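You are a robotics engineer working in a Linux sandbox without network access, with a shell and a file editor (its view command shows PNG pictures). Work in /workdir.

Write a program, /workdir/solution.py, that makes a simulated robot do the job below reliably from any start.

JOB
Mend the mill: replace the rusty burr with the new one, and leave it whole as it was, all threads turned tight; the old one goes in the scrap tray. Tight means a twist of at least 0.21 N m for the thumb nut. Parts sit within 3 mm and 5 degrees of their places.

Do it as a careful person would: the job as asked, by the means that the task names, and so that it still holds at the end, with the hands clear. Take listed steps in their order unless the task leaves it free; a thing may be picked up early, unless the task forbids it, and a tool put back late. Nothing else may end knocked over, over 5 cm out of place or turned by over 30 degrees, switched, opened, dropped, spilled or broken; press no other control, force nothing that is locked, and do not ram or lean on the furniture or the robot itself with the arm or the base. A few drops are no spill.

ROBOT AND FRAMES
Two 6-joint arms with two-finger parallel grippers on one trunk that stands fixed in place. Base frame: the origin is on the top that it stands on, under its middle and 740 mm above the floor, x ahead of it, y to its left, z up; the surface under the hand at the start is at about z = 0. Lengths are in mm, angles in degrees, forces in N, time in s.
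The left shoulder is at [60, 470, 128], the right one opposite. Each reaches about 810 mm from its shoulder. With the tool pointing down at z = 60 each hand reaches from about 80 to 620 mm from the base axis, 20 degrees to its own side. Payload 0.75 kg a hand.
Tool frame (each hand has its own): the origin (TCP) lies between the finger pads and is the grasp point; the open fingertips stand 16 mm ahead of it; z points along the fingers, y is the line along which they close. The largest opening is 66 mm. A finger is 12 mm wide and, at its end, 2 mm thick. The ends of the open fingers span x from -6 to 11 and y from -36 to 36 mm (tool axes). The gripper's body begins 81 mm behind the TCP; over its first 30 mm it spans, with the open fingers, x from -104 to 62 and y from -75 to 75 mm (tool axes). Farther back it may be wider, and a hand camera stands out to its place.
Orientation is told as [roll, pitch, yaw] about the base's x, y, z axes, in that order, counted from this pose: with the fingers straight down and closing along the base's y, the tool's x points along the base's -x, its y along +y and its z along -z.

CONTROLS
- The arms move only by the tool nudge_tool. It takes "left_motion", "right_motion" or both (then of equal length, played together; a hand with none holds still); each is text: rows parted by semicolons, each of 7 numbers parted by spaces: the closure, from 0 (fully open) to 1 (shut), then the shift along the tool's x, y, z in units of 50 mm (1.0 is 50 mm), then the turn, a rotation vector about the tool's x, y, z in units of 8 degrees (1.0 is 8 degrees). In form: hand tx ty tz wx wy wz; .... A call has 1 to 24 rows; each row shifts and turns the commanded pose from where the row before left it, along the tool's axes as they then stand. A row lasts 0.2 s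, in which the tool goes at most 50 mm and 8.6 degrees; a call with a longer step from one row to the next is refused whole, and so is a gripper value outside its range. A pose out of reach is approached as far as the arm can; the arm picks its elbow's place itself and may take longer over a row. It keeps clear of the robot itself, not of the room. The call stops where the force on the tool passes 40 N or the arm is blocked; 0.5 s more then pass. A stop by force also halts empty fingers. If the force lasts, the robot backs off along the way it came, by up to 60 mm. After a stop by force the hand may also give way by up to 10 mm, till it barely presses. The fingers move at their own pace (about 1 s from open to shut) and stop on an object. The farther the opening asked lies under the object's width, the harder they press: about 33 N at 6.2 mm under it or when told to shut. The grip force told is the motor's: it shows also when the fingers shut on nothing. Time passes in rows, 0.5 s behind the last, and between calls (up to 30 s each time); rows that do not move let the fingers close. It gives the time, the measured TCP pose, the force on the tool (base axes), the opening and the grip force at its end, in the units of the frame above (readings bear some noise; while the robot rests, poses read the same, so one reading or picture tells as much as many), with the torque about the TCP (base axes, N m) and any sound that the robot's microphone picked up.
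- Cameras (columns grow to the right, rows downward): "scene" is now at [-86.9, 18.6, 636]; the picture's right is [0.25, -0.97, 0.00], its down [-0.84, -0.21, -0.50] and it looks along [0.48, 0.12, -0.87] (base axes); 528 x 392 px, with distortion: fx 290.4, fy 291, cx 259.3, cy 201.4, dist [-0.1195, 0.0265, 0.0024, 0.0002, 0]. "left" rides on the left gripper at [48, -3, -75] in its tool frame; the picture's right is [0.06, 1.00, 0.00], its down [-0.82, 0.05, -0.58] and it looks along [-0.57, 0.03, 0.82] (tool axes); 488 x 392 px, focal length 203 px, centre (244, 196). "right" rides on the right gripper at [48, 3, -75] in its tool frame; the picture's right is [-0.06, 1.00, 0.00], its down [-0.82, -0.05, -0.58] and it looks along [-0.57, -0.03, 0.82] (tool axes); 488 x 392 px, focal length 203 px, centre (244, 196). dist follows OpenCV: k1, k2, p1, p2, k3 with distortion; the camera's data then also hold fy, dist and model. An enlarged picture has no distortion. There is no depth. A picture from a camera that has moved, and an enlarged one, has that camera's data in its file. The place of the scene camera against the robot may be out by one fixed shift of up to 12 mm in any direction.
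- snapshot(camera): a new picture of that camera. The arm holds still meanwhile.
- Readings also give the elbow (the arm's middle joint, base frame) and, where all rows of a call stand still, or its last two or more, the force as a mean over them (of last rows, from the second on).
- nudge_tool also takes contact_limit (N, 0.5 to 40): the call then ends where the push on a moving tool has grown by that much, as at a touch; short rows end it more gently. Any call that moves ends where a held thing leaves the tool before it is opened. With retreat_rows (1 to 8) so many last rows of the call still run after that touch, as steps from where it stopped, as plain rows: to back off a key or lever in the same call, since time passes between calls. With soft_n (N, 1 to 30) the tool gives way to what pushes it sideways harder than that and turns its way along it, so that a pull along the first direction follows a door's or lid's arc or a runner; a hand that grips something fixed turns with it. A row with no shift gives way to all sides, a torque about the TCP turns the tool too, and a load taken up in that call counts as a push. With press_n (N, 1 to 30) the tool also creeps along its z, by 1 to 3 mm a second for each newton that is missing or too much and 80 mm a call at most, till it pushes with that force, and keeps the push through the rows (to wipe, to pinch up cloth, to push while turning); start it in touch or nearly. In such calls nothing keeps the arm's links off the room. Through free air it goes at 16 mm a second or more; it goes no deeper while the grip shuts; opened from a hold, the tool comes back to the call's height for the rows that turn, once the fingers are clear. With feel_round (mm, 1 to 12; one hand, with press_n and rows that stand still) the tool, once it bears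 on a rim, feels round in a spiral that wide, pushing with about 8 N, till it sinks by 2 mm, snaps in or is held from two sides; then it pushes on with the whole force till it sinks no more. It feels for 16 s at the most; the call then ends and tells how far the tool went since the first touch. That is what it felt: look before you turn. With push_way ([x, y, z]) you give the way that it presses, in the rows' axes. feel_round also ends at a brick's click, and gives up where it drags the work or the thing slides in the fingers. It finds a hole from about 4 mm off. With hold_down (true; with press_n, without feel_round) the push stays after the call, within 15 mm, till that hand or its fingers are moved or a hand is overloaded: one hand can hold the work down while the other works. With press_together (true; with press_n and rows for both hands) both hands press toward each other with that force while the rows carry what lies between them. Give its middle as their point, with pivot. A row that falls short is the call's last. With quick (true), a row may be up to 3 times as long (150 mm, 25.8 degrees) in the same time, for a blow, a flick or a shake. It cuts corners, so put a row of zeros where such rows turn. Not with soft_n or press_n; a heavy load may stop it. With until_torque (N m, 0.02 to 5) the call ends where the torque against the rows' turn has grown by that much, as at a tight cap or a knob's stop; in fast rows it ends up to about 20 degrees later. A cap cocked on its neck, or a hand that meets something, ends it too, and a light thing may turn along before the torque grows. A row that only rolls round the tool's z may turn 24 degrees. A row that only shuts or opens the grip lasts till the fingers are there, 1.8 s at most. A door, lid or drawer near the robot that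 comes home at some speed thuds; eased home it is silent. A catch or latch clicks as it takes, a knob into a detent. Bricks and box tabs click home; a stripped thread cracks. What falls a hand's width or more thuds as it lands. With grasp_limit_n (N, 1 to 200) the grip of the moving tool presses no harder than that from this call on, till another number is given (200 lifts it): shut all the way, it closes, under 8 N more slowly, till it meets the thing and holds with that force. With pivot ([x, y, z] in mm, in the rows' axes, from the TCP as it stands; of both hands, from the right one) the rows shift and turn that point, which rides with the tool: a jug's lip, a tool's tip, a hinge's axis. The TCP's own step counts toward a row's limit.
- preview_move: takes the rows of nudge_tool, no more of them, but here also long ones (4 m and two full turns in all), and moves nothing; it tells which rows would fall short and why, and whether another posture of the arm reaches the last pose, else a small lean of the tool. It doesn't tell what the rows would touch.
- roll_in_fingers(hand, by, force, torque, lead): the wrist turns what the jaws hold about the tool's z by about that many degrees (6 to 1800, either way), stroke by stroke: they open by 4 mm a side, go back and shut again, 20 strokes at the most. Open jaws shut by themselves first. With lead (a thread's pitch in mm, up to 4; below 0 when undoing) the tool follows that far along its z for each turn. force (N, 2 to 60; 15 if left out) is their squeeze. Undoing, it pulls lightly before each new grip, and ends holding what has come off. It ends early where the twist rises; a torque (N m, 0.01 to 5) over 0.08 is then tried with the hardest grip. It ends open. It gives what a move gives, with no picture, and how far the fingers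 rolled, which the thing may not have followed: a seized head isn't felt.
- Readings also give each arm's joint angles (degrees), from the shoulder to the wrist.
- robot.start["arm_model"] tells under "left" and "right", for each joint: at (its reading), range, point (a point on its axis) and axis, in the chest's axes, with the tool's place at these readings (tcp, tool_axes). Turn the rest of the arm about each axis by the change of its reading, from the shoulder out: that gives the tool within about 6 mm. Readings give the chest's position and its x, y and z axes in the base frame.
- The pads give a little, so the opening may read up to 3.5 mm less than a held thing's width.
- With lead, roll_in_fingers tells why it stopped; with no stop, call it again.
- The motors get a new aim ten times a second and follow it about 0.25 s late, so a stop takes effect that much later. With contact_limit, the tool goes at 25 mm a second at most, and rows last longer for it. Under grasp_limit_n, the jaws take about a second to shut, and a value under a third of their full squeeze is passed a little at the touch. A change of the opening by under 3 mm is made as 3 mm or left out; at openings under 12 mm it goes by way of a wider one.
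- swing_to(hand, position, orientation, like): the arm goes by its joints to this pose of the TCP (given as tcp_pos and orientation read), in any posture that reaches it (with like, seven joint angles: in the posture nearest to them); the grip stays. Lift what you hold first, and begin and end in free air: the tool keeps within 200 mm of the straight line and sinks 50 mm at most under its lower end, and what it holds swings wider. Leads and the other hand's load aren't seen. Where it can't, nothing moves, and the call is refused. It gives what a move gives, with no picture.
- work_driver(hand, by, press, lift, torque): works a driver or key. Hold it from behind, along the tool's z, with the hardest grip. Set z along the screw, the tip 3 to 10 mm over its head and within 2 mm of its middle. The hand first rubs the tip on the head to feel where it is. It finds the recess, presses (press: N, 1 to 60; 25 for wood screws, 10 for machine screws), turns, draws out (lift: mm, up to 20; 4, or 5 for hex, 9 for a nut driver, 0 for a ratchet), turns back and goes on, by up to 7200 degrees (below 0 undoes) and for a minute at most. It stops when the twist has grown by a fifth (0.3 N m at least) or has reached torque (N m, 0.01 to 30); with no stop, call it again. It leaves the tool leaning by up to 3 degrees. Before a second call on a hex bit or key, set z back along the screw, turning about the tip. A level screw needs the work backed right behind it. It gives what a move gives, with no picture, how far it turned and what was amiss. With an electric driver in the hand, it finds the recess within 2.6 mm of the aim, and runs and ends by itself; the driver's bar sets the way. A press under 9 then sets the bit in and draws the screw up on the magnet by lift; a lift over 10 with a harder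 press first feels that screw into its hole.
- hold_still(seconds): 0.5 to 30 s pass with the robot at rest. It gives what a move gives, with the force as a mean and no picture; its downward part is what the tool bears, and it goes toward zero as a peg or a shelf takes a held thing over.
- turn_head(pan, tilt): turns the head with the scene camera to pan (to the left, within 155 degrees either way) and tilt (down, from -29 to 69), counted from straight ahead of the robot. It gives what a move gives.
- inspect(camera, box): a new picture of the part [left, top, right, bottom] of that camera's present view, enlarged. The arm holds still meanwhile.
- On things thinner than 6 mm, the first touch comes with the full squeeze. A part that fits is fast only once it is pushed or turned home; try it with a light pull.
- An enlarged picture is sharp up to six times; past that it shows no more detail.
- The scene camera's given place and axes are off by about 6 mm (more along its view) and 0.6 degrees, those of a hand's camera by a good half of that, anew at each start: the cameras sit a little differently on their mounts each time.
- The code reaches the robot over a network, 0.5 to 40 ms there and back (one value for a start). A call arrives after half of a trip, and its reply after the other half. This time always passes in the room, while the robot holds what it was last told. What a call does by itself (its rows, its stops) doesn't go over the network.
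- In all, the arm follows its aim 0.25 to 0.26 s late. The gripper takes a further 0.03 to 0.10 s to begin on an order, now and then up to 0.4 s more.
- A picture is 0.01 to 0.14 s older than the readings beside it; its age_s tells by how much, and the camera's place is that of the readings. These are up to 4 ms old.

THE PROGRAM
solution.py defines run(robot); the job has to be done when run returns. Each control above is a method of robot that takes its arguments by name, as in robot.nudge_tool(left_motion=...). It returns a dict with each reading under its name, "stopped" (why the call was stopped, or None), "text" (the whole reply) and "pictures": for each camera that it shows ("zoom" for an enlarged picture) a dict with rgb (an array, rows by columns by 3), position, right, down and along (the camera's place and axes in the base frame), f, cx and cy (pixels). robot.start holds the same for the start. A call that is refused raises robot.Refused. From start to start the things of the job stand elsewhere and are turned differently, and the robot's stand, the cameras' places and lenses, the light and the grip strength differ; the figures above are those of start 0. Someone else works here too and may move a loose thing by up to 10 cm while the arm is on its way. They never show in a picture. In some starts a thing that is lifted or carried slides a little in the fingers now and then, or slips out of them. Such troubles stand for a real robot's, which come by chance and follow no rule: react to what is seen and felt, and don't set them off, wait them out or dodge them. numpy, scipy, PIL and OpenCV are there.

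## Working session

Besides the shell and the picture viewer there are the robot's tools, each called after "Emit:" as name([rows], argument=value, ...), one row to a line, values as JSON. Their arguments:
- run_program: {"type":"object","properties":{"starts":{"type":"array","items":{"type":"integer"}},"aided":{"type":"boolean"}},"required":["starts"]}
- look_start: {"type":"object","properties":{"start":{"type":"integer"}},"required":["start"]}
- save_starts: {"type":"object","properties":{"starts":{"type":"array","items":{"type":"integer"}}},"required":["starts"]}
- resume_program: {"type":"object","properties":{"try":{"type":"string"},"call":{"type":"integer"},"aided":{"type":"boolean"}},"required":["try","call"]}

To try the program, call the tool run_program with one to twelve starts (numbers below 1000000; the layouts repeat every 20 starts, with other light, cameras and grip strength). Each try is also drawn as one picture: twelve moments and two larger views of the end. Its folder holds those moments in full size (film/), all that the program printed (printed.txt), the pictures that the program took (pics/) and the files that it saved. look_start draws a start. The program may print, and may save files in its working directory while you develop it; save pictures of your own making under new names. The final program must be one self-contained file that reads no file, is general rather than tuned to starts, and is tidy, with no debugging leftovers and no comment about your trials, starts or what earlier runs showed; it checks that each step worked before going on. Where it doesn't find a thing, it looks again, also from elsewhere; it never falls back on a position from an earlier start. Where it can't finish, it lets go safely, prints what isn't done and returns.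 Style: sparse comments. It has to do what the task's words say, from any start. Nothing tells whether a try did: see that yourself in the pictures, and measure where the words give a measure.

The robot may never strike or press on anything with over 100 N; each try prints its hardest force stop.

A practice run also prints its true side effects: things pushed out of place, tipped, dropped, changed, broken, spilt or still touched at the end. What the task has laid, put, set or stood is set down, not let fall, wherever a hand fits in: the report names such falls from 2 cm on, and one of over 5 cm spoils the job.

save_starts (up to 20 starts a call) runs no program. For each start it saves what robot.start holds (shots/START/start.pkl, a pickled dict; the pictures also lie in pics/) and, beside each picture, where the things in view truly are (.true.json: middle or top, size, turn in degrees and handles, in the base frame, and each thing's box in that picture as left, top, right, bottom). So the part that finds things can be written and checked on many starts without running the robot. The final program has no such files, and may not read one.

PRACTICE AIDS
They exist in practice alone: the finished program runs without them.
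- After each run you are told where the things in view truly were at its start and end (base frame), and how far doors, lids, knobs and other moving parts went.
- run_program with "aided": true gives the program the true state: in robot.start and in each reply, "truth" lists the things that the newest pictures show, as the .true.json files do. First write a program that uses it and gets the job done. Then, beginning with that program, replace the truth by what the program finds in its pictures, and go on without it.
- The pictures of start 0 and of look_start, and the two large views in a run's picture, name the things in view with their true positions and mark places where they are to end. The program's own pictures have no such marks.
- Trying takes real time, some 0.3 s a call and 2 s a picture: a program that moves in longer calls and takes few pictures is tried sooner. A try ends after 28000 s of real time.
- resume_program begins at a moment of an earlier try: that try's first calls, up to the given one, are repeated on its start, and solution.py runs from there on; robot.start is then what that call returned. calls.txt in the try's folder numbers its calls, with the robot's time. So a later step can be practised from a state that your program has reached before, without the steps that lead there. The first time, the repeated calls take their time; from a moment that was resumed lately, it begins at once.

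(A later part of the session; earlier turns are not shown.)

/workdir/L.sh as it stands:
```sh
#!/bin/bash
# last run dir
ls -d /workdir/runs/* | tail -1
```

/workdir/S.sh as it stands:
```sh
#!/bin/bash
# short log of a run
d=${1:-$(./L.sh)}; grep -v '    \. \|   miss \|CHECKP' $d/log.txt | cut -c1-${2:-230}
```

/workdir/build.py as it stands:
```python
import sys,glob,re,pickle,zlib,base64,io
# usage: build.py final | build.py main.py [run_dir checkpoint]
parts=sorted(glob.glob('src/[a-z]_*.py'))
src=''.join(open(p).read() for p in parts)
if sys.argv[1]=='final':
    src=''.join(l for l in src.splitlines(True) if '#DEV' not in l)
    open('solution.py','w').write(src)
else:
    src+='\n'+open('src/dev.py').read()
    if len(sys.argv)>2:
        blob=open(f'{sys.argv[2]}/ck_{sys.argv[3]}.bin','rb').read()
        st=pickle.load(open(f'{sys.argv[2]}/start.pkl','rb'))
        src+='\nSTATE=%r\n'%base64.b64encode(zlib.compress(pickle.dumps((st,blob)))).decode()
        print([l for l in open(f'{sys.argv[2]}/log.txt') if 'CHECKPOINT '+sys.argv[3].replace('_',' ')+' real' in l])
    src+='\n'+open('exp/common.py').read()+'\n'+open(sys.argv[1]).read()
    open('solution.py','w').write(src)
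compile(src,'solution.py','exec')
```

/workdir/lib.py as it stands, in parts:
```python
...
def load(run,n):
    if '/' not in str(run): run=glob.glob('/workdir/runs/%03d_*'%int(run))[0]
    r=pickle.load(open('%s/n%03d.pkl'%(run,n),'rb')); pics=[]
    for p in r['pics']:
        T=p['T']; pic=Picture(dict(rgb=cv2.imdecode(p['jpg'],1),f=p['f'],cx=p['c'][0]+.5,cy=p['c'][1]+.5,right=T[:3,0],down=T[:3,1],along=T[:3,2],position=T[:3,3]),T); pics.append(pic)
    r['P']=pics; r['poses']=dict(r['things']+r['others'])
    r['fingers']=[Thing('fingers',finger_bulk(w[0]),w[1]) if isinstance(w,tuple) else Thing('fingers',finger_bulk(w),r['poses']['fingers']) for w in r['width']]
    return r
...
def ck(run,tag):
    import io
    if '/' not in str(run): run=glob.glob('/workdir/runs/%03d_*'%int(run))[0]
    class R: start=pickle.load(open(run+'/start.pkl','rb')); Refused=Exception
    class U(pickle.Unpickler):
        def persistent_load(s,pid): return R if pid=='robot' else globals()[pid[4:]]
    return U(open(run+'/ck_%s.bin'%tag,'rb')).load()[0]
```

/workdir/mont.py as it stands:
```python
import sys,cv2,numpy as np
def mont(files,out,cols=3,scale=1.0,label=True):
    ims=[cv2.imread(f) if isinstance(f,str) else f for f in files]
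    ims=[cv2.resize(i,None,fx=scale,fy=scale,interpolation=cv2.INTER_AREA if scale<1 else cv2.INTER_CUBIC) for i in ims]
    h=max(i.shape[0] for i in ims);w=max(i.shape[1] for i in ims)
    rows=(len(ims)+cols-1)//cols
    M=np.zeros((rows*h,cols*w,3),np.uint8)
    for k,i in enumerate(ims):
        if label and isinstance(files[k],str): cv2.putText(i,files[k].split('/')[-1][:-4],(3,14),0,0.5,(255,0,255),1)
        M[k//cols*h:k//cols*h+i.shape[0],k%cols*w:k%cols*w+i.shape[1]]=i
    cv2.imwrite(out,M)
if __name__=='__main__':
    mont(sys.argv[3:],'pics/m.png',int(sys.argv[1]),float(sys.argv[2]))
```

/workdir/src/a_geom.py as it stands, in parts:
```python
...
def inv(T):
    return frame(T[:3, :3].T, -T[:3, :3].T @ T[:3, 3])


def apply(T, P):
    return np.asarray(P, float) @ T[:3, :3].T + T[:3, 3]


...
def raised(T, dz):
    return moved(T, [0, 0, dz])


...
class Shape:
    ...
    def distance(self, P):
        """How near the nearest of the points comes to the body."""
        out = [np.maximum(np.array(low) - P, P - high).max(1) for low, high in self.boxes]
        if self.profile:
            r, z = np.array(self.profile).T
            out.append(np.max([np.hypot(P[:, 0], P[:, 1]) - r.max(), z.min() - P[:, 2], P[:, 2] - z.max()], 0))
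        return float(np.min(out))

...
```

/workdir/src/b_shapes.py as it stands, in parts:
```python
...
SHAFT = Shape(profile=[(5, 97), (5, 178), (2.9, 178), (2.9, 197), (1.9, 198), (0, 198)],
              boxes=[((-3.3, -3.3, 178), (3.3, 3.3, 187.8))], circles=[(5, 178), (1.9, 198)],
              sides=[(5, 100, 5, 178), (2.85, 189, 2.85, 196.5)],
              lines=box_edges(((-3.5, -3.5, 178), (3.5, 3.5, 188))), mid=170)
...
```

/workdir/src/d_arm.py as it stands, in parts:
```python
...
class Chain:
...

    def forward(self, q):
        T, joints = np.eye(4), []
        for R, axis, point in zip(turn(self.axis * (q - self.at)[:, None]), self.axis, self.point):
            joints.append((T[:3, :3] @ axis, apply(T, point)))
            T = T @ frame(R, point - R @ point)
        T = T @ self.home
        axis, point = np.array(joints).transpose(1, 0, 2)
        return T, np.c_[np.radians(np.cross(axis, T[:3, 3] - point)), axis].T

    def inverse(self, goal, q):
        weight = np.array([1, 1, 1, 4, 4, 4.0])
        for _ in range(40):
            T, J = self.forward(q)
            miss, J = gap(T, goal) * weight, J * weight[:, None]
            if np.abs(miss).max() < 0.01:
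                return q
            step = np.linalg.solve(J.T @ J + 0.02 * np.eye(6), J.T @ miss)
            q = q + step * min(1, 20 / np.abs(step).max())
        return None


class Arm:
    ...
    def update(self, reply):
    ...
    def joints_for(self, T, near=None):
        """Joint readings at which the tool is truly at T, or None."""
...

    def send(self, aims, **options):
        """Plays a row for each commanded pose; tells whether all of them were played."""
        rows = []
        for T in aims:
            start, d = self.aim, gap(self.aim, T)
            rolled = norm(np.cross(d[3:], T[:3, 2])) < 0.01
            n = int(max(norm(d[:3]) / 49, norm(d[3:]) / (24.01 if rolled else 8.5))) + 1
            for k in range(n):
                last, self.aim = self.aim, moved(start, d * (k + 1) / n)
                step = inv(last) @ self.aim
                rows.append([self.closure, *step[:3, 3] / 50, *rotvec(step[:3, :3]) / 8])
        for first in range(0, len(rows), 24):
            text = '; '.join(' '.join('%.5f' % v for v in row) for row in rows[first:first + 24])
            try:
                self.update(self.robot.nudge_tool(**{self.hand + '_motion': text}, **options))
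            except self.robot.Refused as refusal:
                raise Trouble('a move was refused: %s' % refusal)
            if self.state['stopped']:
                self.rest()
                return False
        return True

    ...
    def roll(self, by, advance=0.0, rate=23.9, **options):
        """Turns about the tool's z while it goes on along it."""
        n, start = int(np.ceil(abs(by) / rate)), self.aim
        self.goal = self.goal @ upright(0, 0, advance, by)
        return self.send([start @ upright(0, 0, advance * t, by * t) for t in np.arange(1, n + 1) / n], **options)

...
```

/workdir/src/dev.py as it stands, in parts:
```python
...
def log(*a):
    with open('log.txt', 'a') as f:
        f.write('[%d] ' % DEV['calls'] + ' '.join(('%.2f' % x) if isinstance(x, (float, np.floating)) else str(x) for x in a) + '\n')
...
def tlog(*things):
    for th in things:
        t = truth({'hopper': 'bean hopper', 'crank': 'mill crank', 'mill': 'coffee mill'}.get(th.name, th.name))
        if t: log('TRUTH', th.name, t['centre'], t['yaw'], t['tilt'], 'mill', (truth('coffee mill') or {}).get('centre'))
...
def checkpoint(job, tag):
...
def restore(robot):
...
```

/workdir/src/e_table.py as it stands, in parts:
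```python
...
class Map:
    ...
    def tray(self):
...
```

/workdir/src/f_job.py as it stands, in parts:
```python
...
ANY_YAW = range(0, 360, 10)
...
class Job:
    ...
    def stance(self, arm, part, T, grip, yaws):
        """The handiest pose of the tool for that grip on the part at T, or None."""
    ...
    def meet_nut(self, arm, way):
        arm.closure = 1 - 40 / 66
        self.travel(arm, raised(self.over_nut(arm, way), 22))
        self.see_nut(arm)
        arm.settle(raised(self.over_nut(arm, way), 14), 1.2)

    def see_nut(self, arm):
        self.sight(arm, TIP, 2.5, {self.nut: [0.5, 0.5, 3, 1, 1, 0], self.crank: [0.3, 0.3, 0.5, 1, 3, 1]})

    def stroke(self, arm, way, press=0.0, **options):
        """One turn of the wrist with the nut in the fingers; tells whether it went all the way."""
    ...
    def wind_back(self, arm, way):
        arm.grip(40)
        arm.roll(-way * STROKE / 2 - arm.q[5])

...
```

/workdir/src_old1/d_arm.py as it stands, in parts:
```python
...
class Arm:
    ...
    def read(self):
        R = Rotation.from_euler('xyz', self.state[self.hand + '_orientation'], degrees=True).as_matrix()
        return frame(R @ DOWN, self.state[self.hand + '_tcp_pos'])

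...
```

```bash
cd /workdir; ./S.sh "" 220; grep CHECK $(./L.sh)/log.txt
```

```text
[196] NOTE 18 sight all 0.77 mil 0.80 sha 0.76 rus 0.63 [266.24 138.15  -0.2 ] [   0.2     0.21 -114.07] rusty burr [ 0.1  0.  97.1  0.6 -0.5  0. ]
[201] TRUTH rusty burr [261.0, 130.0, 111.0] -113.00 0 mill [260.0, 131.0, 99.0]
[214] NOTE 19 tray 1.68 0.83 [ 1.96  1.41 -1.43  0.    0.   -0.64]
[217] held rusty burr 0.84 [-1.01  0.15  0.47 -0.38  0.69  0.25] at [ 7.53  0.15 18.61]
[223] down rusty burr [314.   -67.7    3.62] 0.52
[226] TRUTH rusty burr [307.0, -74.0, 18.0] -123.00 0 mill [260.0, 131.0, 99.0]
[231] NOTE 20 locate new burr 0.69 [229.22 358.5    7.78] 24.37
[236] TRUTH new burr [224.0, 358.0, 20.0] -107.00 24 mill [260.0, 131.0, 99.0]
[242] held new burr 0.77 [ 0.03  0.24 -0.16 -0.19  0.24  0.12] at [ 7.23  0.24 19.07]
[242] NOTE 21 sight all 0.79 mil 0.83 sha 0.72 [265.78 138.25   0.14] [   0.11    0.36 -114.24]
[246] held new burr 0.77 [ 0.03 -0.03 -0.16  0.05 -0.22 -0.03] at [ 7.26  0.22 18.91]
[246] NOTE 22 sight all 0.79 mil 0.81 sha 0.74 [265.67 138.72   0.14] [   0.17    0.33 -114.21]
[248] gate new burr 198.00 0 (0, 0, 0) [  0.15  -0.47 193.51   0.1   -0.01  40.31]
[250] gate new burr 188 0 (0, 0, 0) [  0.48  -0.12 183.22  -0.07  -0.15  40.41]
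[252] gate new burr 178 0 (0, 0, 0) [  0.47  -0.11 174.26  -0.37  -0.13  40.7 ]
[262] seated new burr [ 0.92  0.   99.98 -0.56 -0.19 41.91]
[265] TRUTH new burr [260.0, 131.0, 111.0] 64.00 0 mill [260.0, 131.0, 99.0]
[268] NOTE 23 sight all 0.75 mil 0.76 sha 0.71 new 0.70 [266.65 136.93  -0.61] [   0.09   -0.02 -113.8 ] new burr [-0.   0.2 97.5  1.  -0.4 41.7]
[268] TRUTH new burr [260.0, 131.0, 111.0] 64.00 0 mill [260.0, 131.0, 99.0]
[268] TRUTH mill [260.0, 131.0, 99.0] -114.00 0 mill [260.0, 131.0, 99.0]
[271] NOTE 24 locate ring burr 0.74 [146.48 -34.79  -0.16] 0.49
[277] TRUTH ring burr [140.0, -42.0, 17.0] -160.00 0 mill [260.0, 131.0, 99.0]
[281] held ring burr 0.77 [-0.56  0.06  0.21 -0.2  -1.02  0.09] at [12.49  0.06 25.44]
[281] NOTE 25 sight all 0.76 mil 0.79 sha 0.68 new 0.65 [266.28 137.93  -0.61] [   0.1     0.15 -114.11]
[296] held ring burr 0.78 [ 0.1   0.02  0.01 -0.05  0.15  0.02] at [12.59  0.08 25.45]
[296] NOTE 26 sight all 0.75 mil 0.76 sha 0.70 new 0.53 [266.3  137.99  -0.22] [   0.19    0.12 -114.16]
[299] gate ring burr 97 0 (0, 0, 0) [ 0.56 -0.78 93.52 -0.17 -0.02 -8.6 ]
[301] seated ring burr [ 0.71 -0.62 93.43 -0.15 -0.33 -8.38]
[304] TRUTH ring burr [261.0, 130.0, 110.0] -123.00 0 mill [260.0, 131.0, 99.0]
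[307] NOTE 27 sight all 0.77 mil 0.78 sha 0.70 rin 0.74 new 0.75 [266.82 137.01  -0.62] [   0.1    -0.02 -113.77] ring burr [ 0.1  0.2 93.3 -0.3 -0.1 -8.4]
[307] TRUTH ring burr [261.0, 130.0, 110.0] -123.00 0 mill [260.0, 131.0, 99.0]
[307] TRUTH mill [260.0, 131.0, 99.0] -114.00 0 mill [260.0, 131.0, 99.0]
[310] NOTE 28 locate hopper 0.82 [371.04 506.05   1.27] 1.44
[314] TRUTH hopper [362.0, 498.0, 26.0] -60.00 0 mill [260.0, 131.0, 99.0]
[319] held hopper 0.69 [ 2.71 -2.66  1.92  3.14 -0.58 -0.26] at [ 6.05 47.84 55.08]
[319] NOTE 29 sight all 0.75 mil 0.78 sha 0.67 rin 0.55 new 0.00 [266.32 137.91   0.31] [   0.13    0.13 -114.27]
[330] held hopper 0.62 [ 0.03  0.29  1.62  0.25 -0.09 -0.  ] at [ 6.08 48.13 56.7 ]
[330] NOTE 30 sight all 0.73 mil 0.79 sha 0.67 rin 0.49 new 0.75 [266.39 137.56   1.32] [   0.27   -0.08 -114.38]
[333] gate hopper 127 0 (0, 0, 0) [  0.11   0.28 123.14  -0.02  -0.17  -7.88]
[337] seated hopper [  0.51  -0.6  116.05  -0.18  -0.26  -7.68]
[340] TRUTH hopper [260.0, 130.0, 145.0] -122.00 0 mill [260.0, 131.0, 99.0]
[343] NOTE 31 sight all 0.64 mil 0.72 sha 0.58 hop 0.56 [266.66 137.12  -0.77] [   0.16    0.04 -113.95] hopper [ -0.2  -0.9 119.8   0.2   0.7  -7.8]
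[343] TRUTH hopper [260.0, 130.0, 145.0] -122.00 0 mill [260.0, 131.0, 99.0]
[343] TRUTH mill [260.0, 131.0, 99.0] -114.00 0 mill [260.0, 131.0, 99.0]
[346] NOTE 32 locate crank 0.77 [ 63.81 274.8   -0.68] 1.38
[350] TRUTH crank [68.0, 227.0, 18.0] -80.00 1 mill [260.0, 131.0, 99.0]
[354] held crank 0.78 [ 0.09  0.04 -1.58  0.04  0.64 -0.54] at [ 2.47  0.04 15.48]
[354] NOTE 33 sight all 0.75 mil 0.65 sha 0.49 hop 0.81 [265.03 134.07  -0.56] [  -1.05   -0.53 -113.98]
[358] held crank 0.79 [ 0.09 -0.01 -0.2   0.02  0.02 -0.01] at [ 2.56  0.03 15.28]
[358] NOTE 34 sight all 0.72 mil 0.53 sha 0.47 hop 0.79 [265.19 133.84  -0.95] [  -1.     -0.72 -113.7 ]
[360] gate crank 198.00 0 (0, 0, 0) [ -0.26  -0.11 193.66  -0.1   -0.15   0.3 ]
[362] gate crank 188 0 (0, 0, 0) [ -0.26   0.34 184.39  -0.12   0.02  -0.06]
[365] seated crank [ -0.33   0.4  179.81  -0.26  -0.03  -0.09]
[368] TRUTH crank [243.0, 91.0, 193.0] -114.00 4 mill [260.0, 131.0, 99.0]
[371] NOTE 35 sight all 0.67 mil 0.69 sha 0.65 hop 0.61 cra 0.72 [266.69 136.94  -1.05] [   0.13    0.   -113.98] crank [ -0.6  -0.2 179.3   0.2   2.9  -0.7]
[371] TRUTH crank [243.0, 91.0, 193.0] -114.00 4 mill [260.0, 131.0, 99.0]
[371] TRUTH mill [260.0, 131.0, 99.0] -114.00 0 mill [260.0, 131.0, 99.0]
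[374] NOTE 36 locate thumb nut 0.73 [ 54.2  129.04  -0.18] 0.07
[379] TRUTH thumb nut [48.0, 123.0, 8.0] -4.00 0 mill [260.0, 131.0, 99.0]
[383] held thumb nut 0.83 [-0.27  0.06 -0.12 -0.44  0.49  0.  ] at [ 2.94  0.06 17.53]
[383] NOTE 37 sight all 0.68 mil 0.51 sha 0.54 hop 0.72 cra 0.57 [265.85 135.28  -0.55] [  -0.4    -0.39 -114.93]
[387] held thumb nut 0.76 [ 0.19  0.09 -0.49 -0.26 -0.09  0.  ] at [ 3.13  0.15 17.03]
[387] NOTE 38 sight all 0.67 mil 0.43 sha 0.60 hop 0.71 cra 0.48 [266.77 134.99  -0.61] [  -0.2    -0.64 -115.13]
[390] gate thumb nut 198.00 0 (0, 0, 0) [ -0.17   0.26 195.24  -0.28  -0.2    0.72]
[392] seated thumb nut [ -0.18   0.28 195.33  -0.2   -0.14   0.71]
[395] TRUTH thumb nut [260.0, 131.0, 202.0] -38.00 0 mill [260.0, 131.0, 99.0]
[398] NOTE 39 sight all 0.69 mil 0.68 sha 0.59 hop 0.63 cra 0.69 thu 0.79 [266.34 136.56  -1.14] [   0.09   -0.02 -114.15] thumb nut [ -0.5  -0.5 194.6  -0.3   0.5   0.7]
[398] TRUTH thumb nut [260.0, 131.0, 202.0] -38.00 0 mill [260.0, 131.0, 99.0]
[398] TRUTH mill [260.0, 131.0, 99.0] -114.00 0 mill [260.0, 131.0, 99.0]
[226] CHECKPOINT old real 61
[237] CHECKPOINT tooknew real 82
[268] CHECKPOINT onnew real 146
[278] CHECKPOINT tookring real 158
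[307] CHECKPOINT onring real 201
[315] CHECKPOINT tookhopper real 214
[343] CHECKPOINT onhopper real 258
[351] CHECKPOINT tookcrank real 268
[371] CHECKPOINT oncrank real 300
[380] CHECKPOINT tookthumb real 311
[398] CHECKPOINT onthumb real 338
```

```bash
cd /workdir; sed -n '/^\[29\]/,/^\[58\]/p' runs/024_start1/log.txt | grep '    \. ' | cut -c1-200; python3 -c "
import json;d=json.load(open('shots/1/pics/000_scene.true.json'))
print([t for t in (d if isinstance(d,list) else d.get('things',d)) if 'nut' in t['name']])"; ls exp; grep -l until_torque exp/*
```

```text
[30]    . l 48.90 [266.57 136.76 216.97] [ -5.   -1.7 139. ] F [ 4.8 -8.1  2.3] tw -0.03 w 40.00 0.10
[31]    . l 49.90 [266.68 136.77 219.67] [ -5.   -1.7 139. ] F [-0.1  0.3 -3.3] tw -0.02 w 40.00 0.10
[32]    . l 51.40 [267.08 136.74 206.68] [ -5.   -1.6 139.1] F [ 5.2 -9.   2.8] tw 0.00 w 40.00 0.00
[33]    . l 52.30 [265.74 137.12 205.37] [ -5.   -1.7 139.1] F [ 4.4 -8.9  2.9] tw 0.01 w 40.00 0.10
[34]    . l 53.20 [265.92 136.55 206.67] [ -5.1  -1.3 138.7] F [ 1.5 -2.4 -2. ] tw 0.01 w 40.00 0.10
[35]    . l 54.50 [266.44 136.55 207.  ] [ -5.   -1.2 138.7] F [ 1.5 -3.3 -0.5] tw -0.02 w 25.90 32.80
[36]    . l 57.80 [266.01 136.56 208.19] [-3.2 -4.1 98.2] F [ 0.4 -1.3 -7.3] tw 0.03 w 25.90 32.90
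[37]    . l 58.90 [266.02 136.26 208.42] [-3.2 -4.  98.7] F [ 2.  -3.4 -1. ] tw -0.00 w 39.90 0.20
[38]    . l 62.30 [266.55 134.77 211.02] [ -4.8  -0.4 140.3] F [ 2.3 -4.2  0.8] tw 0.02 w 39.90 0.10
[41]    . l 63.50 [265.65 137.21 207.98] [ -4.7  -1.3 139.1] F [ 1.6 -4.2  3. ] tw -0.02 w 39.90 0.10
[42]    . l 64.60 [265.54 137.42 207.95] [ -4.8  -1.3 139.1] F [ 1.5 -3.3  1.7] tw -0.03 w 26.60 33.30
[43]    . l 67.90 [265.93 137.63 209.12] [-2.9 -4.2 98.5] F [-0.3  0.8 -0.1] tw -0.01 w 26.40 33.10
[44]    . l 69.00 [265.62 137.92 209.09] [-2.9 -4.3 98.9] F [-1.5  1.2 -0.3] tw 0.00 w 40.40 0.10
[45]    . l 72.30 [265.03 138.5  208.7 ] [ -4.9  -1.6 140.9] F [-0.8  0.3  0.3] tw 0.00 w 40.40 0.00
[46]    . l 73.30 [266.36 136.74 211.16] [ -4.8  -1.2 139. ] F [-2.8  4.6 -1.6] tw -0.03 w 40.40 0.00
[47]    . l 74.20 [266.02 136.36 211.12] [ -5.  -1. 139.] F [ 1.4 -1.3  3.4] tw 0.04 w 40.40 0.00
[48]    . l 75.10 [266.12 136.36 209.58] [ -5.1  -1.1 139. ] F [-0.5 -2.7  3.9] tw -0.01 w 40.40 0.10
[49]    . l 76.20 [266.53 136.66 209.58] [ -5.1  -1.1 139. ] F [-1.1  2.   1.4] tw -0.01 w 26.80 32.50
[50]    . l 79.50 [266.24 136.94 210.43] [-3.  -4.1 98.4] F [-0.6  2.9  1.3] tw 0.03 w 26.70 32.90
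[51]    . l 80.60 [266.24 136.84 210.13] [-3.  -4.1 98.8] F [-1.4  2.  -0.4] tw 0.05 w 39.80 0.10
[52]    . l 83.90 [265.54 136.73 208.38] [ -5.   -1.5 140.7] F [-0.1 -0.7  0.8] tw -0.00 w 39.80 0.10
[55]    . l 85.10 [266.74 137.05 209.47] [ -5.1  -1.3 139. ] F [ 0.2 -0.6 -4.1] tw -0.01 w 39.80 0.10
[56]    . l 86.00 [265.45 137.11 211.07] [ -4.7  -1.5 138.8] F [-0.2  0.6 -4.8] tw -0.02 w 39.80 0.00
[57]    . l 87.40 [265.64 137.63 211.21] [ -4.9  -1.5 139. ] F [ 0.7 -0.3 -3.1] tw 0.00 w 26.80 33.00
[58]    . l 90.70 [266.15 137.73 212.31] [-2.8 -4.3 98.3] F [ 0.6  1.  -3.8] tw 0.03 w 26.80 32.70
[{'name': 'thumb nut', 'centre': [260.0, 131.0, 196.0], 'size': [28.0, 27.0, 16.0], 'yaw': -114.0, 'tilt': 0, 'foot_top_z': [188.0, 204.0], 'box': [244, 188, 256, 201]}]
base.py
common.py
d1.py
d2.py
d3.py
d4.py
d5.py
d6.py
d7.py
d8.py
d9.py
e1.py
e2.py
e3.py
e4.py
e5.py
f1.py
f2.py
g1.py
g2.py
```

```bash
cd /workdir; cat > exp/g3.py <<'E'
def run(robot):
    j=restore(robot); a=j.arms[0]
    j.meet_nut(a,1)
    for k in range(12):
        whole=j.stroke(a,1,press=1.0 if k==0 else 0,until_torque=0.12)
        log('stroke',k,whole,a.q[5],a.twist,j.nut.T[2,3],a.state['stopped'])
        if not whole: break
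        j.wind_back(a,1); j.see_nut(a)
    checkpoint(j,'snug')
    for k in range(25):
        a.roll(3); a.update(j.robot.hold_still(seconds=0.5)); log('step',k,a.q[5],a.twist,a.width); tlog(j.nut,j.mill)
E
python3 build.py exp/g3.py runs/027_start1 onthumb
```

```text
['[398] CHECKPOINT onthumb real 338\n']
```

Emit:
resume_program(try="027_start1", call=398, aided=true)

```text
start 1: the program ran to its end; ended at 688 s after 105 calls; force stops 0; side effects: mill nut is still touched; picture: runs/028_start1/film.png
truly, at the start (base frame, mm): coffee mill middle [260.0, 131.0, 99.0], turned -114.0 degrees; new burr middle [224.0, 358.0, 20.0], turned -106.0 degrees; ring burr middle [260.0, 131.0, 110.0], turned -114.0 degrees; bean hopper middle [260.0, 131.0, 145.0], turned -114.0 degrees; mill crank middle [243.0, 92.0, 196.0], turned -114.0 degrees; thumb nut middle [260.0, 131.0, 196.0], turned -114.0 degrees; rusty burr middle [260.0, 131.0, 111.0], turned -114.0 degrees; mill scrap top [307.0, -73.0, 4.0], turned -74.0 degrees; small yellow t-shirt middle [298.0, -461.0, 32.0], its own corners (two of the hem, then the upper outer ends) [[219.0, -465.0, 1.0], [291.0, -457.0, 1.0], [347.0, -559.0, 1.0], [243.0, -384.0, 1.0]], the middle of its top edge [382.0, -484.0, 5.0], 21% lying open; spare part board middle [255.0, 306.0, 5.0], turned -87.0 degrees; coffee mill leaflet middle [514.0, 192.0, 133.0], turned -94.0 degrees
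truly, at the end (base frame, mm): coffee mill middle [247.0, 130.0, 100.0], turned -123.0 degrees; new burr middle [247.0, 130.0, 112.0], turned 54.0 degrees; ring burr middle [247.0, 129.0, 111.0], turned -132.0 degrees; bean hopper middle [246.0, 130.0, 146.0], turned -131.0 degrees; mill crank middle [224.0, 96.0, 198.0], turned -124.0 degrees; thumb nut middle [247.0, 131.0, 197.0], turned -63.0 degrees; rusty burr middle [307.0, -74.0, 18.0], turned -123.0 degrees; mill scrap top [307.0, -73.0, 4.0], turned -74.0 degrees; spare part board middle [254.0, 306.0, 5.0], turned -87.0 degrees; scrap tray middle [307.0, -73.0, 12.0], turned -74.0 degrees; coffee mill leaflet middle [514.0, 192.0, 133.0], turned -94.0 degrees; small yellow t-shirt middle [298.0, -461.0, 32.0], its own corners (two of the hem, then the upper outer ends) [[219.0, -465.0, 1.0], [291.0, -457.0, 1.0], [347.0, -559.0, 1.0], [243.0, -384.0, 1.0]], the middle of its top edge [382.0, -484.0, 5.0], 21% lying open
```

```bash
cd /workdir; ./S.sh "" 200 | grep -v "crank \[2\|TRUTH mill" | sed 's/sight all.*thumb nut/sight nut/' | head -90; grep -i "crack\|sound\|click\|heard" $(./L.sh)/log.txt | head
```

```text
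[402] NOTE 40 sight nut [ -0.6  -0.6 195.3   0.3   0.4   0.7] crank [ -0.7  -0.5 179.4   0.
[407] TRUTH thumb nut [260.0, 131.0, 201.0] 2.00 0 mill [260.0, 131.0, 99.0]
[407] stroke 0 True 161.30 -0.03 194.45 None
[411] NOTE 41 sight nut [ -0.6  -0.8 194.4   0.7   0.2   0.7] crank [ -1.   -0.7 179.8   0.
[414] TRUTH thumb nut [260.0, 131.0, 200.0] 42.00 0 mill [260.0, 131.0, 99.0]
[414] stroke 1 True 160.91 -0.05 193.54 None
[418] NOTE 42 sight nut [ -0.7  -0.9 193.4   0.5   0.1   0.7] crank [ -1.   -0.8 179.7   0.
[422] TRUTH thumb nut [260.0, 131.0, 200.0] 82.00 0 mill [260.0, 131.0, 99.0]
[422] stroke 2 True 160.76 -0.04 192.52 None
[426] NOTE 43 sight nut [ -0.5  -0.9 192.7   0.5  -0.    0.7] crank [ -1.1  -0.9 179.5   0.
[430] TRUTH thumb nut [260.0, 131.0, 199.0] 122.00 0 mill [260.0, 131.0, 99.0]
[430] stroke 3 True 161.22 -0.04 191.82 None
[434] NOTE 44 sight nut [ -0.6  -0.9 191.8   0.7  -0.    0.7] crank [ -1.1  -0.9 179.4   0.
[437] TRUTH thumb nut [260.0, 131.0, 198.0] 166.00 0 mill [260.0, 131.0, 99.0]
[437] stroke 4 True 161.03 -0.04 190.89 None
[441] NOTE 45 sight nut [ -0.5  -0.8 191.    0.6  -0.1   0.7] crank [ -1.2  -1.  179.3  -0.
[446] TRUTH thumb nut [261.0, 131.0, 197.0] -150.00 0 mill [261.0, 131.0, 99.0]
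[446] stroke 5 True 160.59 -0.07 190.07 None
[450] NOTE 46 sight nut [ -0.6  -0.8 190.    0.7   0.1   0.7] crank [ -1.   -0.8 179.3   0.
[453] TRUTH thumb nut [261.0, 131.0, 196.0] -47.00 0 mill [261.0, 131.0, 99.0]
[453] stroke 6 False 96.49 0.34 189.26 stopped in row 13 (left hand): the torque grew by the amount asked; the commanded pose is now the measured one
[455] step 0 96.55 -0.16 25.80
[455] TRUTH thumb nut [261.0, 131.0, 196.0] -47.00 0 mill [261.0, 131.0, 99.0]
[457] step 1 98.70 -0.31 25.60
[457] TRUTH thumb nut [261.0, 131.0, 196.0] -47.00 0 mill [261.0, 131.0, 99.0]
[459] step 2 101.35 -0.34 25.80
[459] TRUTH thumb nut [261.0, 131.0, 196.0] -48.00 0 mill [261.0, 131.0, 99.0]
[461] step 3 104.08 -0.37 25.80
[461] TRUTH thumb nut [261.0, 131.0, 196.0] -49.00 0 mill [261.0, 131.0, 99.0]
[463] step 4 106.89 -0.41 25.80
[463] TRUTH thumb nut [261.0, 131.0, 196.0] -50.00 0 mill [261.0, 131.0, 99.0]
[465] step 5 109.90 -0.42 25.90
[465] TRUTH thumb nut [261.0, 131.0, 196.0] -51.00 0 mill [261.0, 131.0, 99.0]
[467] step 6 113.17 -0.37 26.20
[467] TRUTH thumb nut [261.0, 131.0, 196.0] -52.00 0 mill [261.0, 131.0, 99.0]
[469] step 7 117.61 -0.13 25.90
[469] TRUTH thumb nut [261.0, 131.0, 196.0] -52.00 0 mill [261.0, 131.0, 99.0]
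[471] step 8 120.43 -0.15 25.60
[471] TRUTH thumb nut [261.0, 131.0, 196.0] -52.00 0 mill [261.0, 131.0, 99.0]
[473] step 9 122.69 -0.25 25.50
[473] TRUTH thumb nut [261.0, 131.0, 196.0] -52.00 0 mill [261.0, 131.0, 99.0]
[475] step 10 126.27 -0.18 25.10
[475] TRUTH thumb nut [260.0, 131.0, 196.0] -52.00 0 mill [260.0, 131.0, 99.0]
[477] step 11 130.37 -0.07 24.90
[477] TRUTH thumb nut [257.0, 130.0, 196.0] -54.00 0 mill [257.0, 130.0, 99.0]
[479] step 12 131.64 -0.24 24.90
[479] TRUTH thumb nut [255.0, 129.0, 196.0] -56.00 0 mill [255.0, 129.0, 99.0]
[481] step 13 134.45 -0.31 24.80
[481] TRUTH thumb nut [254.0, 129.0, 196.0] -57.00 0 mill [254.0, 129.0, 99.0]
[483] step 14 137.19 -0.36 24.80
[483] TRUTH thumb nut [253.0, 129.0, 196.0] -58.00 0 mill [253.0, 129.0, 99.0]
[485] step 15 139.88 -0.37 24.80
[485] TRUTH thumb nut [251.0, 128.0, 196.0] -59.00 0 mill [251.0, 128.0, 99.0]
[487] step 16 143.55 -0.28 24.40
[487] TRUTH thumb nut [250.0, 128.0, 196.0] -60.00 0 mill [250.0, 128.0, 99.0]
[489] step 17 146.05 -0.39 24.40
[489] TRUTH thumb nut [249.0, 128.0, 196.0] -61.00 0 mill [249.0, 128.0, 99.0]
[491] step 18 149.39 -0.31 24.10
[491] TRUTH thumb nut [248.0, 128.0, 196.0] -62.00 0 mill [248.0, 128.0, 99.0]
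[493] step 19 154.32 -0.00 22.60
[493] TRUTH thumb nut [248.0, 128.0, 196.0] -62.00 0 mill [248.0, 128.0, 99.0]
[495] step 20 156.98 -0.03 21.90
[495] TRUTH thumb nut [248.0, 129.0, 197.0] -62.00 0 mill [248.0, 129.0, 99.0]
[497] step 21 159.94 -0.14 21.30
[497] TRUTH thumb nut [247.0, 130.0, 197.0] -62.00 1 mill [248.0, 129.0, 100.0]
[499] step 22 162.40 -0.14 20.80
[499] TRUTH thumb nut [247.0, 130.0, 197.0] -62.00 1 mill [248.0, 129.0, 100.0]
[501] step 23 165.12 -0.14 20.60
[501] TRUTH thumb nut [247.0, 131.0, 197.0] -62.00 1 mill [247.0, 129.0, 100.0]
[503] step 24 168.16 -0.20 20.20
[503] TRUTH thumb nut [247.0, 131.0, 197.0] -63.00 1 mill [247.0, 130.0, 100.0]
```

```bash
cd /workdir; d=$(./L.sh); sed -n '/^\[450\]/,/^\[477\]/p' $d/log.txt | grep -v "miss\|NOTE" | sed 's/mill \[2[0-9., ]*\]$//' | cut -c1-170 | head -80
```

```text
[451]    . l 639.20 [267.6  135.75 207.73] [-2.9 -4.2 99.1] F [ 4.4 -7.8  1.8] tw -0.02 w 39.80 0.10
[452]    . l 640.30 [266.87 135.95 207.3 ] [-2.9 -4.3 99. ] F [ 5.6 -9.1  1.1] tw 0.02 w 25.60 32.60
[453]    . l 645.00 [267.56 137.56 206.72] [  -3.5    4.1 -156.4] F [-0.8  2.2  0.1] tw 0.34 w 25.80 32.50 stopped in row 13 (left hand): the torque grew by the amount as
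[453] TRUTH thumb nut [261.0, 131.0, 196.0] -47.00 0 
[453] TRUTH crank [243.0, 92.0, 196.0] -115.00 0 
[453] stroke 6 False 96.49 0.34 189.26 stopped in row 13 (left hand): the torque grew by the amount asked; the commanded pose is now the measured one
[453] CHECKPOINT snug real 426
[454]    . l 645.70 [267.57 137.55 206.76] [  -3.4    4.  -156.3] F [-0.4 -0.3  1. ] tw -0.13 w 25.80 32.70
[455]    . l 646.70 [267.57 137.55 206.76] [  -3.4    4.  -156.4] F [ 0.8 -0.7  0.6] tw -0.16 w 25.80 32.80
[455] step 0 96.55 -0.16 25.80
[455] TRUTH thumb nut [261.0, 131.0, 196.0] -47.00 0 
[455] TRUTH mill [261.0, 131.0, 99.0] -114.00 0 
[456]    . l 647.40 [267.57 137.55 206.74] [  -3.6    3.9 -158.3] F [-2.8  3.2  0.6] tw -0.37 w 25.80 33.00
[457]    . l 648.40 [267.68 137.54 206.77] [  -3.6    3.8 -158.5] F [-2.4  3.7  0.8] tw -0.31 w 25.60 32.90
[457] step 1 98.70 -0.31 25.60
[457] TRUTH thumb nut [261.0, 131.0, 196.0] -47.00 0 
[457] TRUTH mill [261.0, 131.0, 99.0] -114.00 0 
[458]    . l 649.20 [267.88 137.75 206.75] [  -3.8    3.7 -160.6] F [-0.6  1.2  0.2] tw -0.42 w 25.80 33.10
[459]    . l 650.20 [267.89 137.74 206.67] [  -3.8    3.6 -161.1] F [ 0.3 -2.8  2.7] tw -0.34 w 25.80 32.40
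[459] step 2 101.35 -0.34 25.80
[459] TRUTH thumb nut [261.0, 131.0, 196.0] -48.00 0 
[459] TRUTH mill [261.0, 131.0, 99.0] -114.00 0 
[460]    . l 650.90 [268.2  137.55 206.87] [  -3.9    3.5 -163.4] F [-0.7  0.3  0.7] tw -0.44 w 25.90 33.10
[461]    . l 651.90 [268.2  137.54 206.87] [  -4.     3.4 -163.8] F [-2.6  2.6 -0.2] tw -0.37 w 25.80 33.00
[461] step 3 104.08 -0.37 25.80
[461] TRUTH thumb nut [261.0, 131.0, 196.0] -49.00 0 
[461] TRUTH mill [261.0, 131.0, 99.0] -114.00 0 
[462]    . l 652.60 [268.51 137.65 206.86] [  -4.1    3.3 -166.2] F [-0.3 -1.2  0.5] tw -0.51 w 25.90 33.20
[463]    . l 653.60 [268.61 137.55 206.86] [  -4.1    3.3 -166.6] F [-0.7  1.2 -0.4] tw -0.41 w 25.80 32.40
[463] step 4 106.89 -0.41 25.80
[463] TRUTH thumb nut [261.0, 131.0, 196.0] -50.00 0 
[463] TRUTH mill [261.0, 131.0, 99.0] -114.00 0 
[464]    . l 654.30 [269.23 138.05 206.67] [  -4.2    3.1 -169.1] F [ 0.1 -2.6  1. ] tw -0.44 w 25.90 33.30
[465]    . l 655.40 [269.23 137.95 206.67] [  -4.2    3.1 -169.5] F [-0.6  0.1  0. ] tw -0.42 w 25.90 33.20
[465] step 5 109.90 -0.42 25.90
[465] TRUTH thumb nut [261.0, 131.0, 196.0] -51.00 0 
[465] TRUTH mill [261.0, 131.0, 99.0] -114.00 0 
[466]    . l 656.10 [269.73 137.96 206.64] [  -4.4    3.  -172.4] F [ 0.9 -1.2 -0.1] tw -0.43 w 26.20 33.10
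[467]    . l 657.10 [269.72 137.86 206.64] [  -4.4    3.  -172.8] F [-0.8  0.5 -0.8] tw -0.37 w 26.20 32.70
[467] step 6 113.17 -0.37 26.20
[467] TRUTH thumb nut [261.0, 131.0, 196.0] -52.00 0 
[467] TRUTH mill [261.0, 131.0, 99.0] -114.00 0 
[468]    . l 657.80 [270.43 137.97 206.84] [  -4.5    2.9 -175.6] F [ 2.1 -1.3 -0.7] tw -0.41 w 26.10 33.10
[469]    . l 658.80 [270.84 137.78 206.84] [  -4.5    2.9 -177.2] F [ 1.6  0.5 -0.1] tw -0.13 w 25.90 33.00
[469] step 7 117.61 -0.13 25.90
[469] TRUTH thumb nut [261.0, 131.0, 196.0] -52.00 0 
[469] TRUTH mill [261.0, 131.0, 99.0] -114.00 0 
[470]    . l 659.50 [271.27 137.58 206.69] [  -4.5    2.6 -179.7] F [ 3.3 -4.8 -0.3] tw -0.22 w 25.80 32.70
[471]    . l 660.50 [271.37 137.48 206.69] [  -4.5    2.6 -179.9] F [ 1.7 -0.5  1.3] tw -0.15 w 25.60 32.80
[471] step 8 120.43 -0.15 25.60
[471] TRUTH thumb nut [261.0, 131.0, 196.0] -52.00 0 
[471] TRUTH mill [261.0, 131.0, 99.0] -115.00 0 
[472]    . l 661.20 [271.67 137.29 206.49] [ -4.5   2.6 178. ] F [ 6.2 -8.1  3.2] tw -0.29 w 25.50 33.50
[473]    . l 662.20 [271.67 137.29 206.5 ] [ -4.5   2.6 177.8] F [ 6.4 -8.9  3.1] tw -0.25 w 25.50 32.60
[473] step 9 122.69 -0.25 25.50
[473] TRUTH thumb nut [261.0, 131.0, 196.0] -52.00 0 
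[473] TRUTH mill [261.0, 131.0, 99.0] -115.00 0 
[474]    . l 662.90 [271.89 137.09 206.71] [ -4.6   2.3 174.6] F [ 2.2 -2.5 -0.4] tw -0.24 w 25.10 32.60
[475]    . l 663.90 [271.47 136.79 206.71] [ -4.6   2.3 174.2] F [ 1.3 -2.  -0.2] tw -0.18 w 25.10 33.00
[475] step 10 126.27 -0.18 25.10
[475] TRUTH thumb nut [260.0, 131.0, 196.0] -52.00 0 
[475] TRUTH mill [260.0, 131.0, 99.0] -115.00 0 
[476]    . l 664.60 [271.58 136.59 206.94] [ -4.6   2.1 171.8] F [ 2.2 -3.8 -0.1] tw -0.28 w 24.90 33.20
[477]    . l 665.60 [269.33 134.98 206.77] [ -4.6   1.9 169.8] F [ 2.8 -5.3  0.2] tw -0.07 w 24.90 33.00
```

```bash
cd /workdir; python3 - <<'E'
import json,numpy as np
for s in range(20):
    d={}
    import glob
    for f in glob.glob(f'shots/{s}/pics/*.true.json'):
        x=json.load(open(f))
        for t in (x if isinstance(x,list) else x.get('things',x)): d[t['name']]=t
    l=d.get('coffee mill leaflet'); m=d['coffee mill']; b=d['new burr']; tr=d.get('scrap tray')
    n=np.array([np.cos(np.radians(l['yaw']+90)),np.sin(np.radians(l['yaw']+90))])
    f=lambda t: (np.round(n@(np.array(l['centre'][:2])-t['centre'][:2])), np.round(np.cross(np.r_[n,0],np.r_[np.array(t['centre'][:2])-l['centre'][:2],0])[2]))
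    print(s,l['centre'],l['size'],l['yaw'],'mill',m['centre'][:2],'%d %d'%f(m),'burr',b['centre'][:2],'%d %d'%f(b),'tray',tr['centre'][:2],'%d %d'%f(tr),[k for k in d if k not in('coffee mill leaflet','coffee mill','new burr','scrap tray','mill scrap','ring burr','bean hopper','mill crank','thumb nut','rusty burr','spare part board')])
E
```

```text
Traceback (most recent call last):
  File "<stdin>", line 11, in <module>
TypeError: 'NoneType' object is not subscriptable
```

```bash
cd /workdir; cat > t9.py <<'E'
import json,numpy as np,glob
for s in range(20):
    d={}
    for f in glob.glob(f'shots/{s}/pics/*.true.json'):
        x=json.load(open(f))
        for t in (x if isinstance(x,list) else x.get('things',x)): d[t['name']]=t
    ls=[k for k in d if k not in('coffee mill','new burr','scrap tray','mill scrap','ring burr','bean hopper','mill crank','thumb nut','rusty burr','spare part board')]
    m=d['coffee mill']; b=d['new burr']; tr=d.get('scrap tray')
    print(s,'mill',m['centre'][:2],'burr',b['centre'][:2],'tray',tr['centre'][:2],[(k[-8:],d[k]['centre'],d[k].get('size'),d[k].get('yaw')) for k in ls if 'shirt' not in k],[d[k]['centre'][:2] for k in ls if 'shirt' in k])
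E
python3 t9.py | sed 's/\.0//g'
```

```text
Traceback (most recent call last):
  File "/workdir/t9.py", line 9, in <module>
    print(s,'mill',m['centre'][:2],'burr',b['centre'][:2],'tray',tr['centre'][:2],[(k[-8:],d[k]['centre'],d[k].get('size'),d[k].get('yaw')) for k in ls if 'shirt' not in k],[d[k]['centre'][:2] for k in ls if 'shirt' in k])
                                                                 ~~^^^^^^^^^^
TypeError: 'NoneType' object is not subscriptable
```

```bash
cd /workdir; sed -i "s/tr=d.get('scrap tray')/tr=d.get('scrap tray') or d.get('mill scrap')/" t9.py; python3 t9.py | sed 's/\.0//g'
```

```text
Traceback (most recent call last):
  File "/workdir/t9.py", line 9, in <module>
    print(s,'mill',m['centre'][:2],'burr',b['centre'][:2],'tray',tr['centre'][:2],[(k[-8:],d[k]['centre'],d[k].get('size'),d[k].get('yaw')) for k in ls if 'shirt' not in k],[d[k]['centre'][:2] for k in ls if 'shirt' in k])
                                                                 ~~^^^^^^^^^^
KeyError: 'centre'
```

```bash
cd /workdir; sed -i "s/tr\['centre'\]\[:2\]/tr.get('centre',tr.get('top'))[:2]/" t9.py; python3 t9.py | sed 's/\.0//g'
```

```text
0 mill [216, 131] burr [223, 348] tray [301, -48] [(' leaflet', [548, 131, 133], [420, 193, 265], -95)] [[298, -461]]
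1 mill [260, 131] burr [224, 358] tray [307, -73] [(' leaflet', [514, 192, 133], [420, 193, 265], -94)] [[298, -461]]
2 mill [195, -5] burr [351, 196] tray [315, -190] [(' leaflet', [577, 3, 133], [420, 193, 265], -102)] []
3 mill [317, 96] burr [256, 286] tray [326, -88] [(' leaflet', [595, 24, 133], [420, 193, 265], -83)] [[348, -461]]
4 mill [208, -21] burr [292, 152] tray [340, -211] [(' leaflet', [556, -159, 133], [420, 193, 265], -96)] []
5 mill [180, 75] burr [229, 230] tray [248, -124] [(' leaflet', [525, -85, 133], [420, 193, 265], -101)] []
6 mill [238, -47] burr [305, 114] tray [312, -239] [(' leaflet', [532, 14, 133], [420, 193, 265], -86)] []
7 mill [304, -29] burr [264, 202] tray [315, -190] [(' leaflet', [537, -29, 133], [420, 193, 265], -96)] []
8 mill [229, 107] burr [222, 277] tray [291, -74] [(' leaflet', [526, 169, 133], [420, 193, 265], -88)] [[298, -461]]
9 mill [303, 64] burr [244, 222] tray [340, -139] [(' leaflet', [550, -40, 133], [420, 193, 265], -85)] []
10 mill [180, 54] burr [306, 306] tray [331, -135] [(' leaflet', [550, 47, 133], [420, 193, 265], -78)] []
11 mill [237, -22] burr [320, 131] tray [309, -221] [] []
12 mill [276, -26] burr [341, 279] tray [323, -183] [(' leaflet', [542, -29, 133], [420, 193, 265], -76)] []
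13 mill [238, 91] burr [341, 355] tray [301, -83] [(' leaflet', [543, 171, 133], [420, 193, 265], -88)] [[348, -461]]
14 mill [204, -19] burr [258, 172] tray [279, -213] [(' leaflet', [516, -20, 133], [420, 193, 265], -70)] []
15 mill [276, 156] burr [203, 357] tray [317, -27] [(' leaflet', [526, 78, 133], [420, 193, 265], -80)] [[298, -461]]
16 mill [261, 48] burr [289, 247] tray [291, -178] [(' leaflet', [536, -27, 133], [420, 193, 265], -74)] []
17 mill [205, 53] burr [350, 289] tray [313, -138] [(' leaflet', [536, -17, 133], [420, 193, 265], -99)] []
18 mill [203, 62] burr [324, 316] tray [332, -134] [(' leaflet', [595, 26, 133], [420, 193, 265], -92)] []
19 mill [296, 18] burr [304, 273] tray [336, -166] [(' leaflet', [535, -73, 133], [420, 193, 265], -96)] []
```

```bash
cd /workdir; cp -r src src_old2; python3 - <<'E'
p='src/d_arm.py'; s=open(p).read()
s=s.replace("""    def forward(self, q):
        T, joints""","""    def forward(self, q):
        \"\"\"The tool's pose, its Jacobian and the joints' places.\"\"\"
        T, joints""")
s=s.replace("return T, np.c_[np.radians(np.cross(axis, T[:3, 3] - point)), axis].T","return T, np.c_[np.radians(np.cross(axis, T[:3, 3] - point)), axis].T, point")
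s=s.replace("            T, J = self.forward(q)\n","            T, J, _ = self.forward(q)\n")
s=s.replace("""    def send(self, aims""","""    def forearm(self, T):
        joints = apply(self.base, self.chain.forward(self.joints_for(T) + self.offsets)[2])
        return np.linspace(joints[2], joints[4], 14)

    def send(self, aims""")
open(p,'w').write(s)
E
cat > t10.py <<'E'
from lib import *
j=ck(25,'ring'); j.old.opening=50
for a in j.arms:
    print(a.chain.range.T)
    H=j.stance(a,j.old,raised(j.tray.T,4),j.old.grips[0],ANY_YAW)
    print(a.hand,H[:3,3],a.chain.forward(a.joints_for(H))[2], SHAFT.distance(apply(inv(j.mill.T),a.forearm(H))))
E
python3 t10.py
```

```text
[[-175. -104.    2. -175. -105. -175.]
 [ 175.   70.  178.  175.  126.  175.]]
left [309.59 -63.94  23.36] [[ 60.   469.8   79.9 ]
 [ 60.   469.8  127.9 ]
 [150.22 260.58 331.97]
 [219.86  99.26 236.51]
 [254.7   18.52 188.77]
 [280.9  -27.46  98.42]] 44.22984791123013
[[-175. -104.    2. -175. -105. -175.]
 [ 175.   70.  178.  175.  126.  175.]]
right [307.8  -68.03  23.36] [[  60.   -470.2    79.9 ]
 [  60.   -470.2   127.9 ]
 [ 120.53 -313.32  383.42]
 [ 175.82 -170.22  255.13]
 [ 203.49  -98.62  190.9 ]
 [ 258.2   -82.62  102.95]] 237.8479059472338
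```

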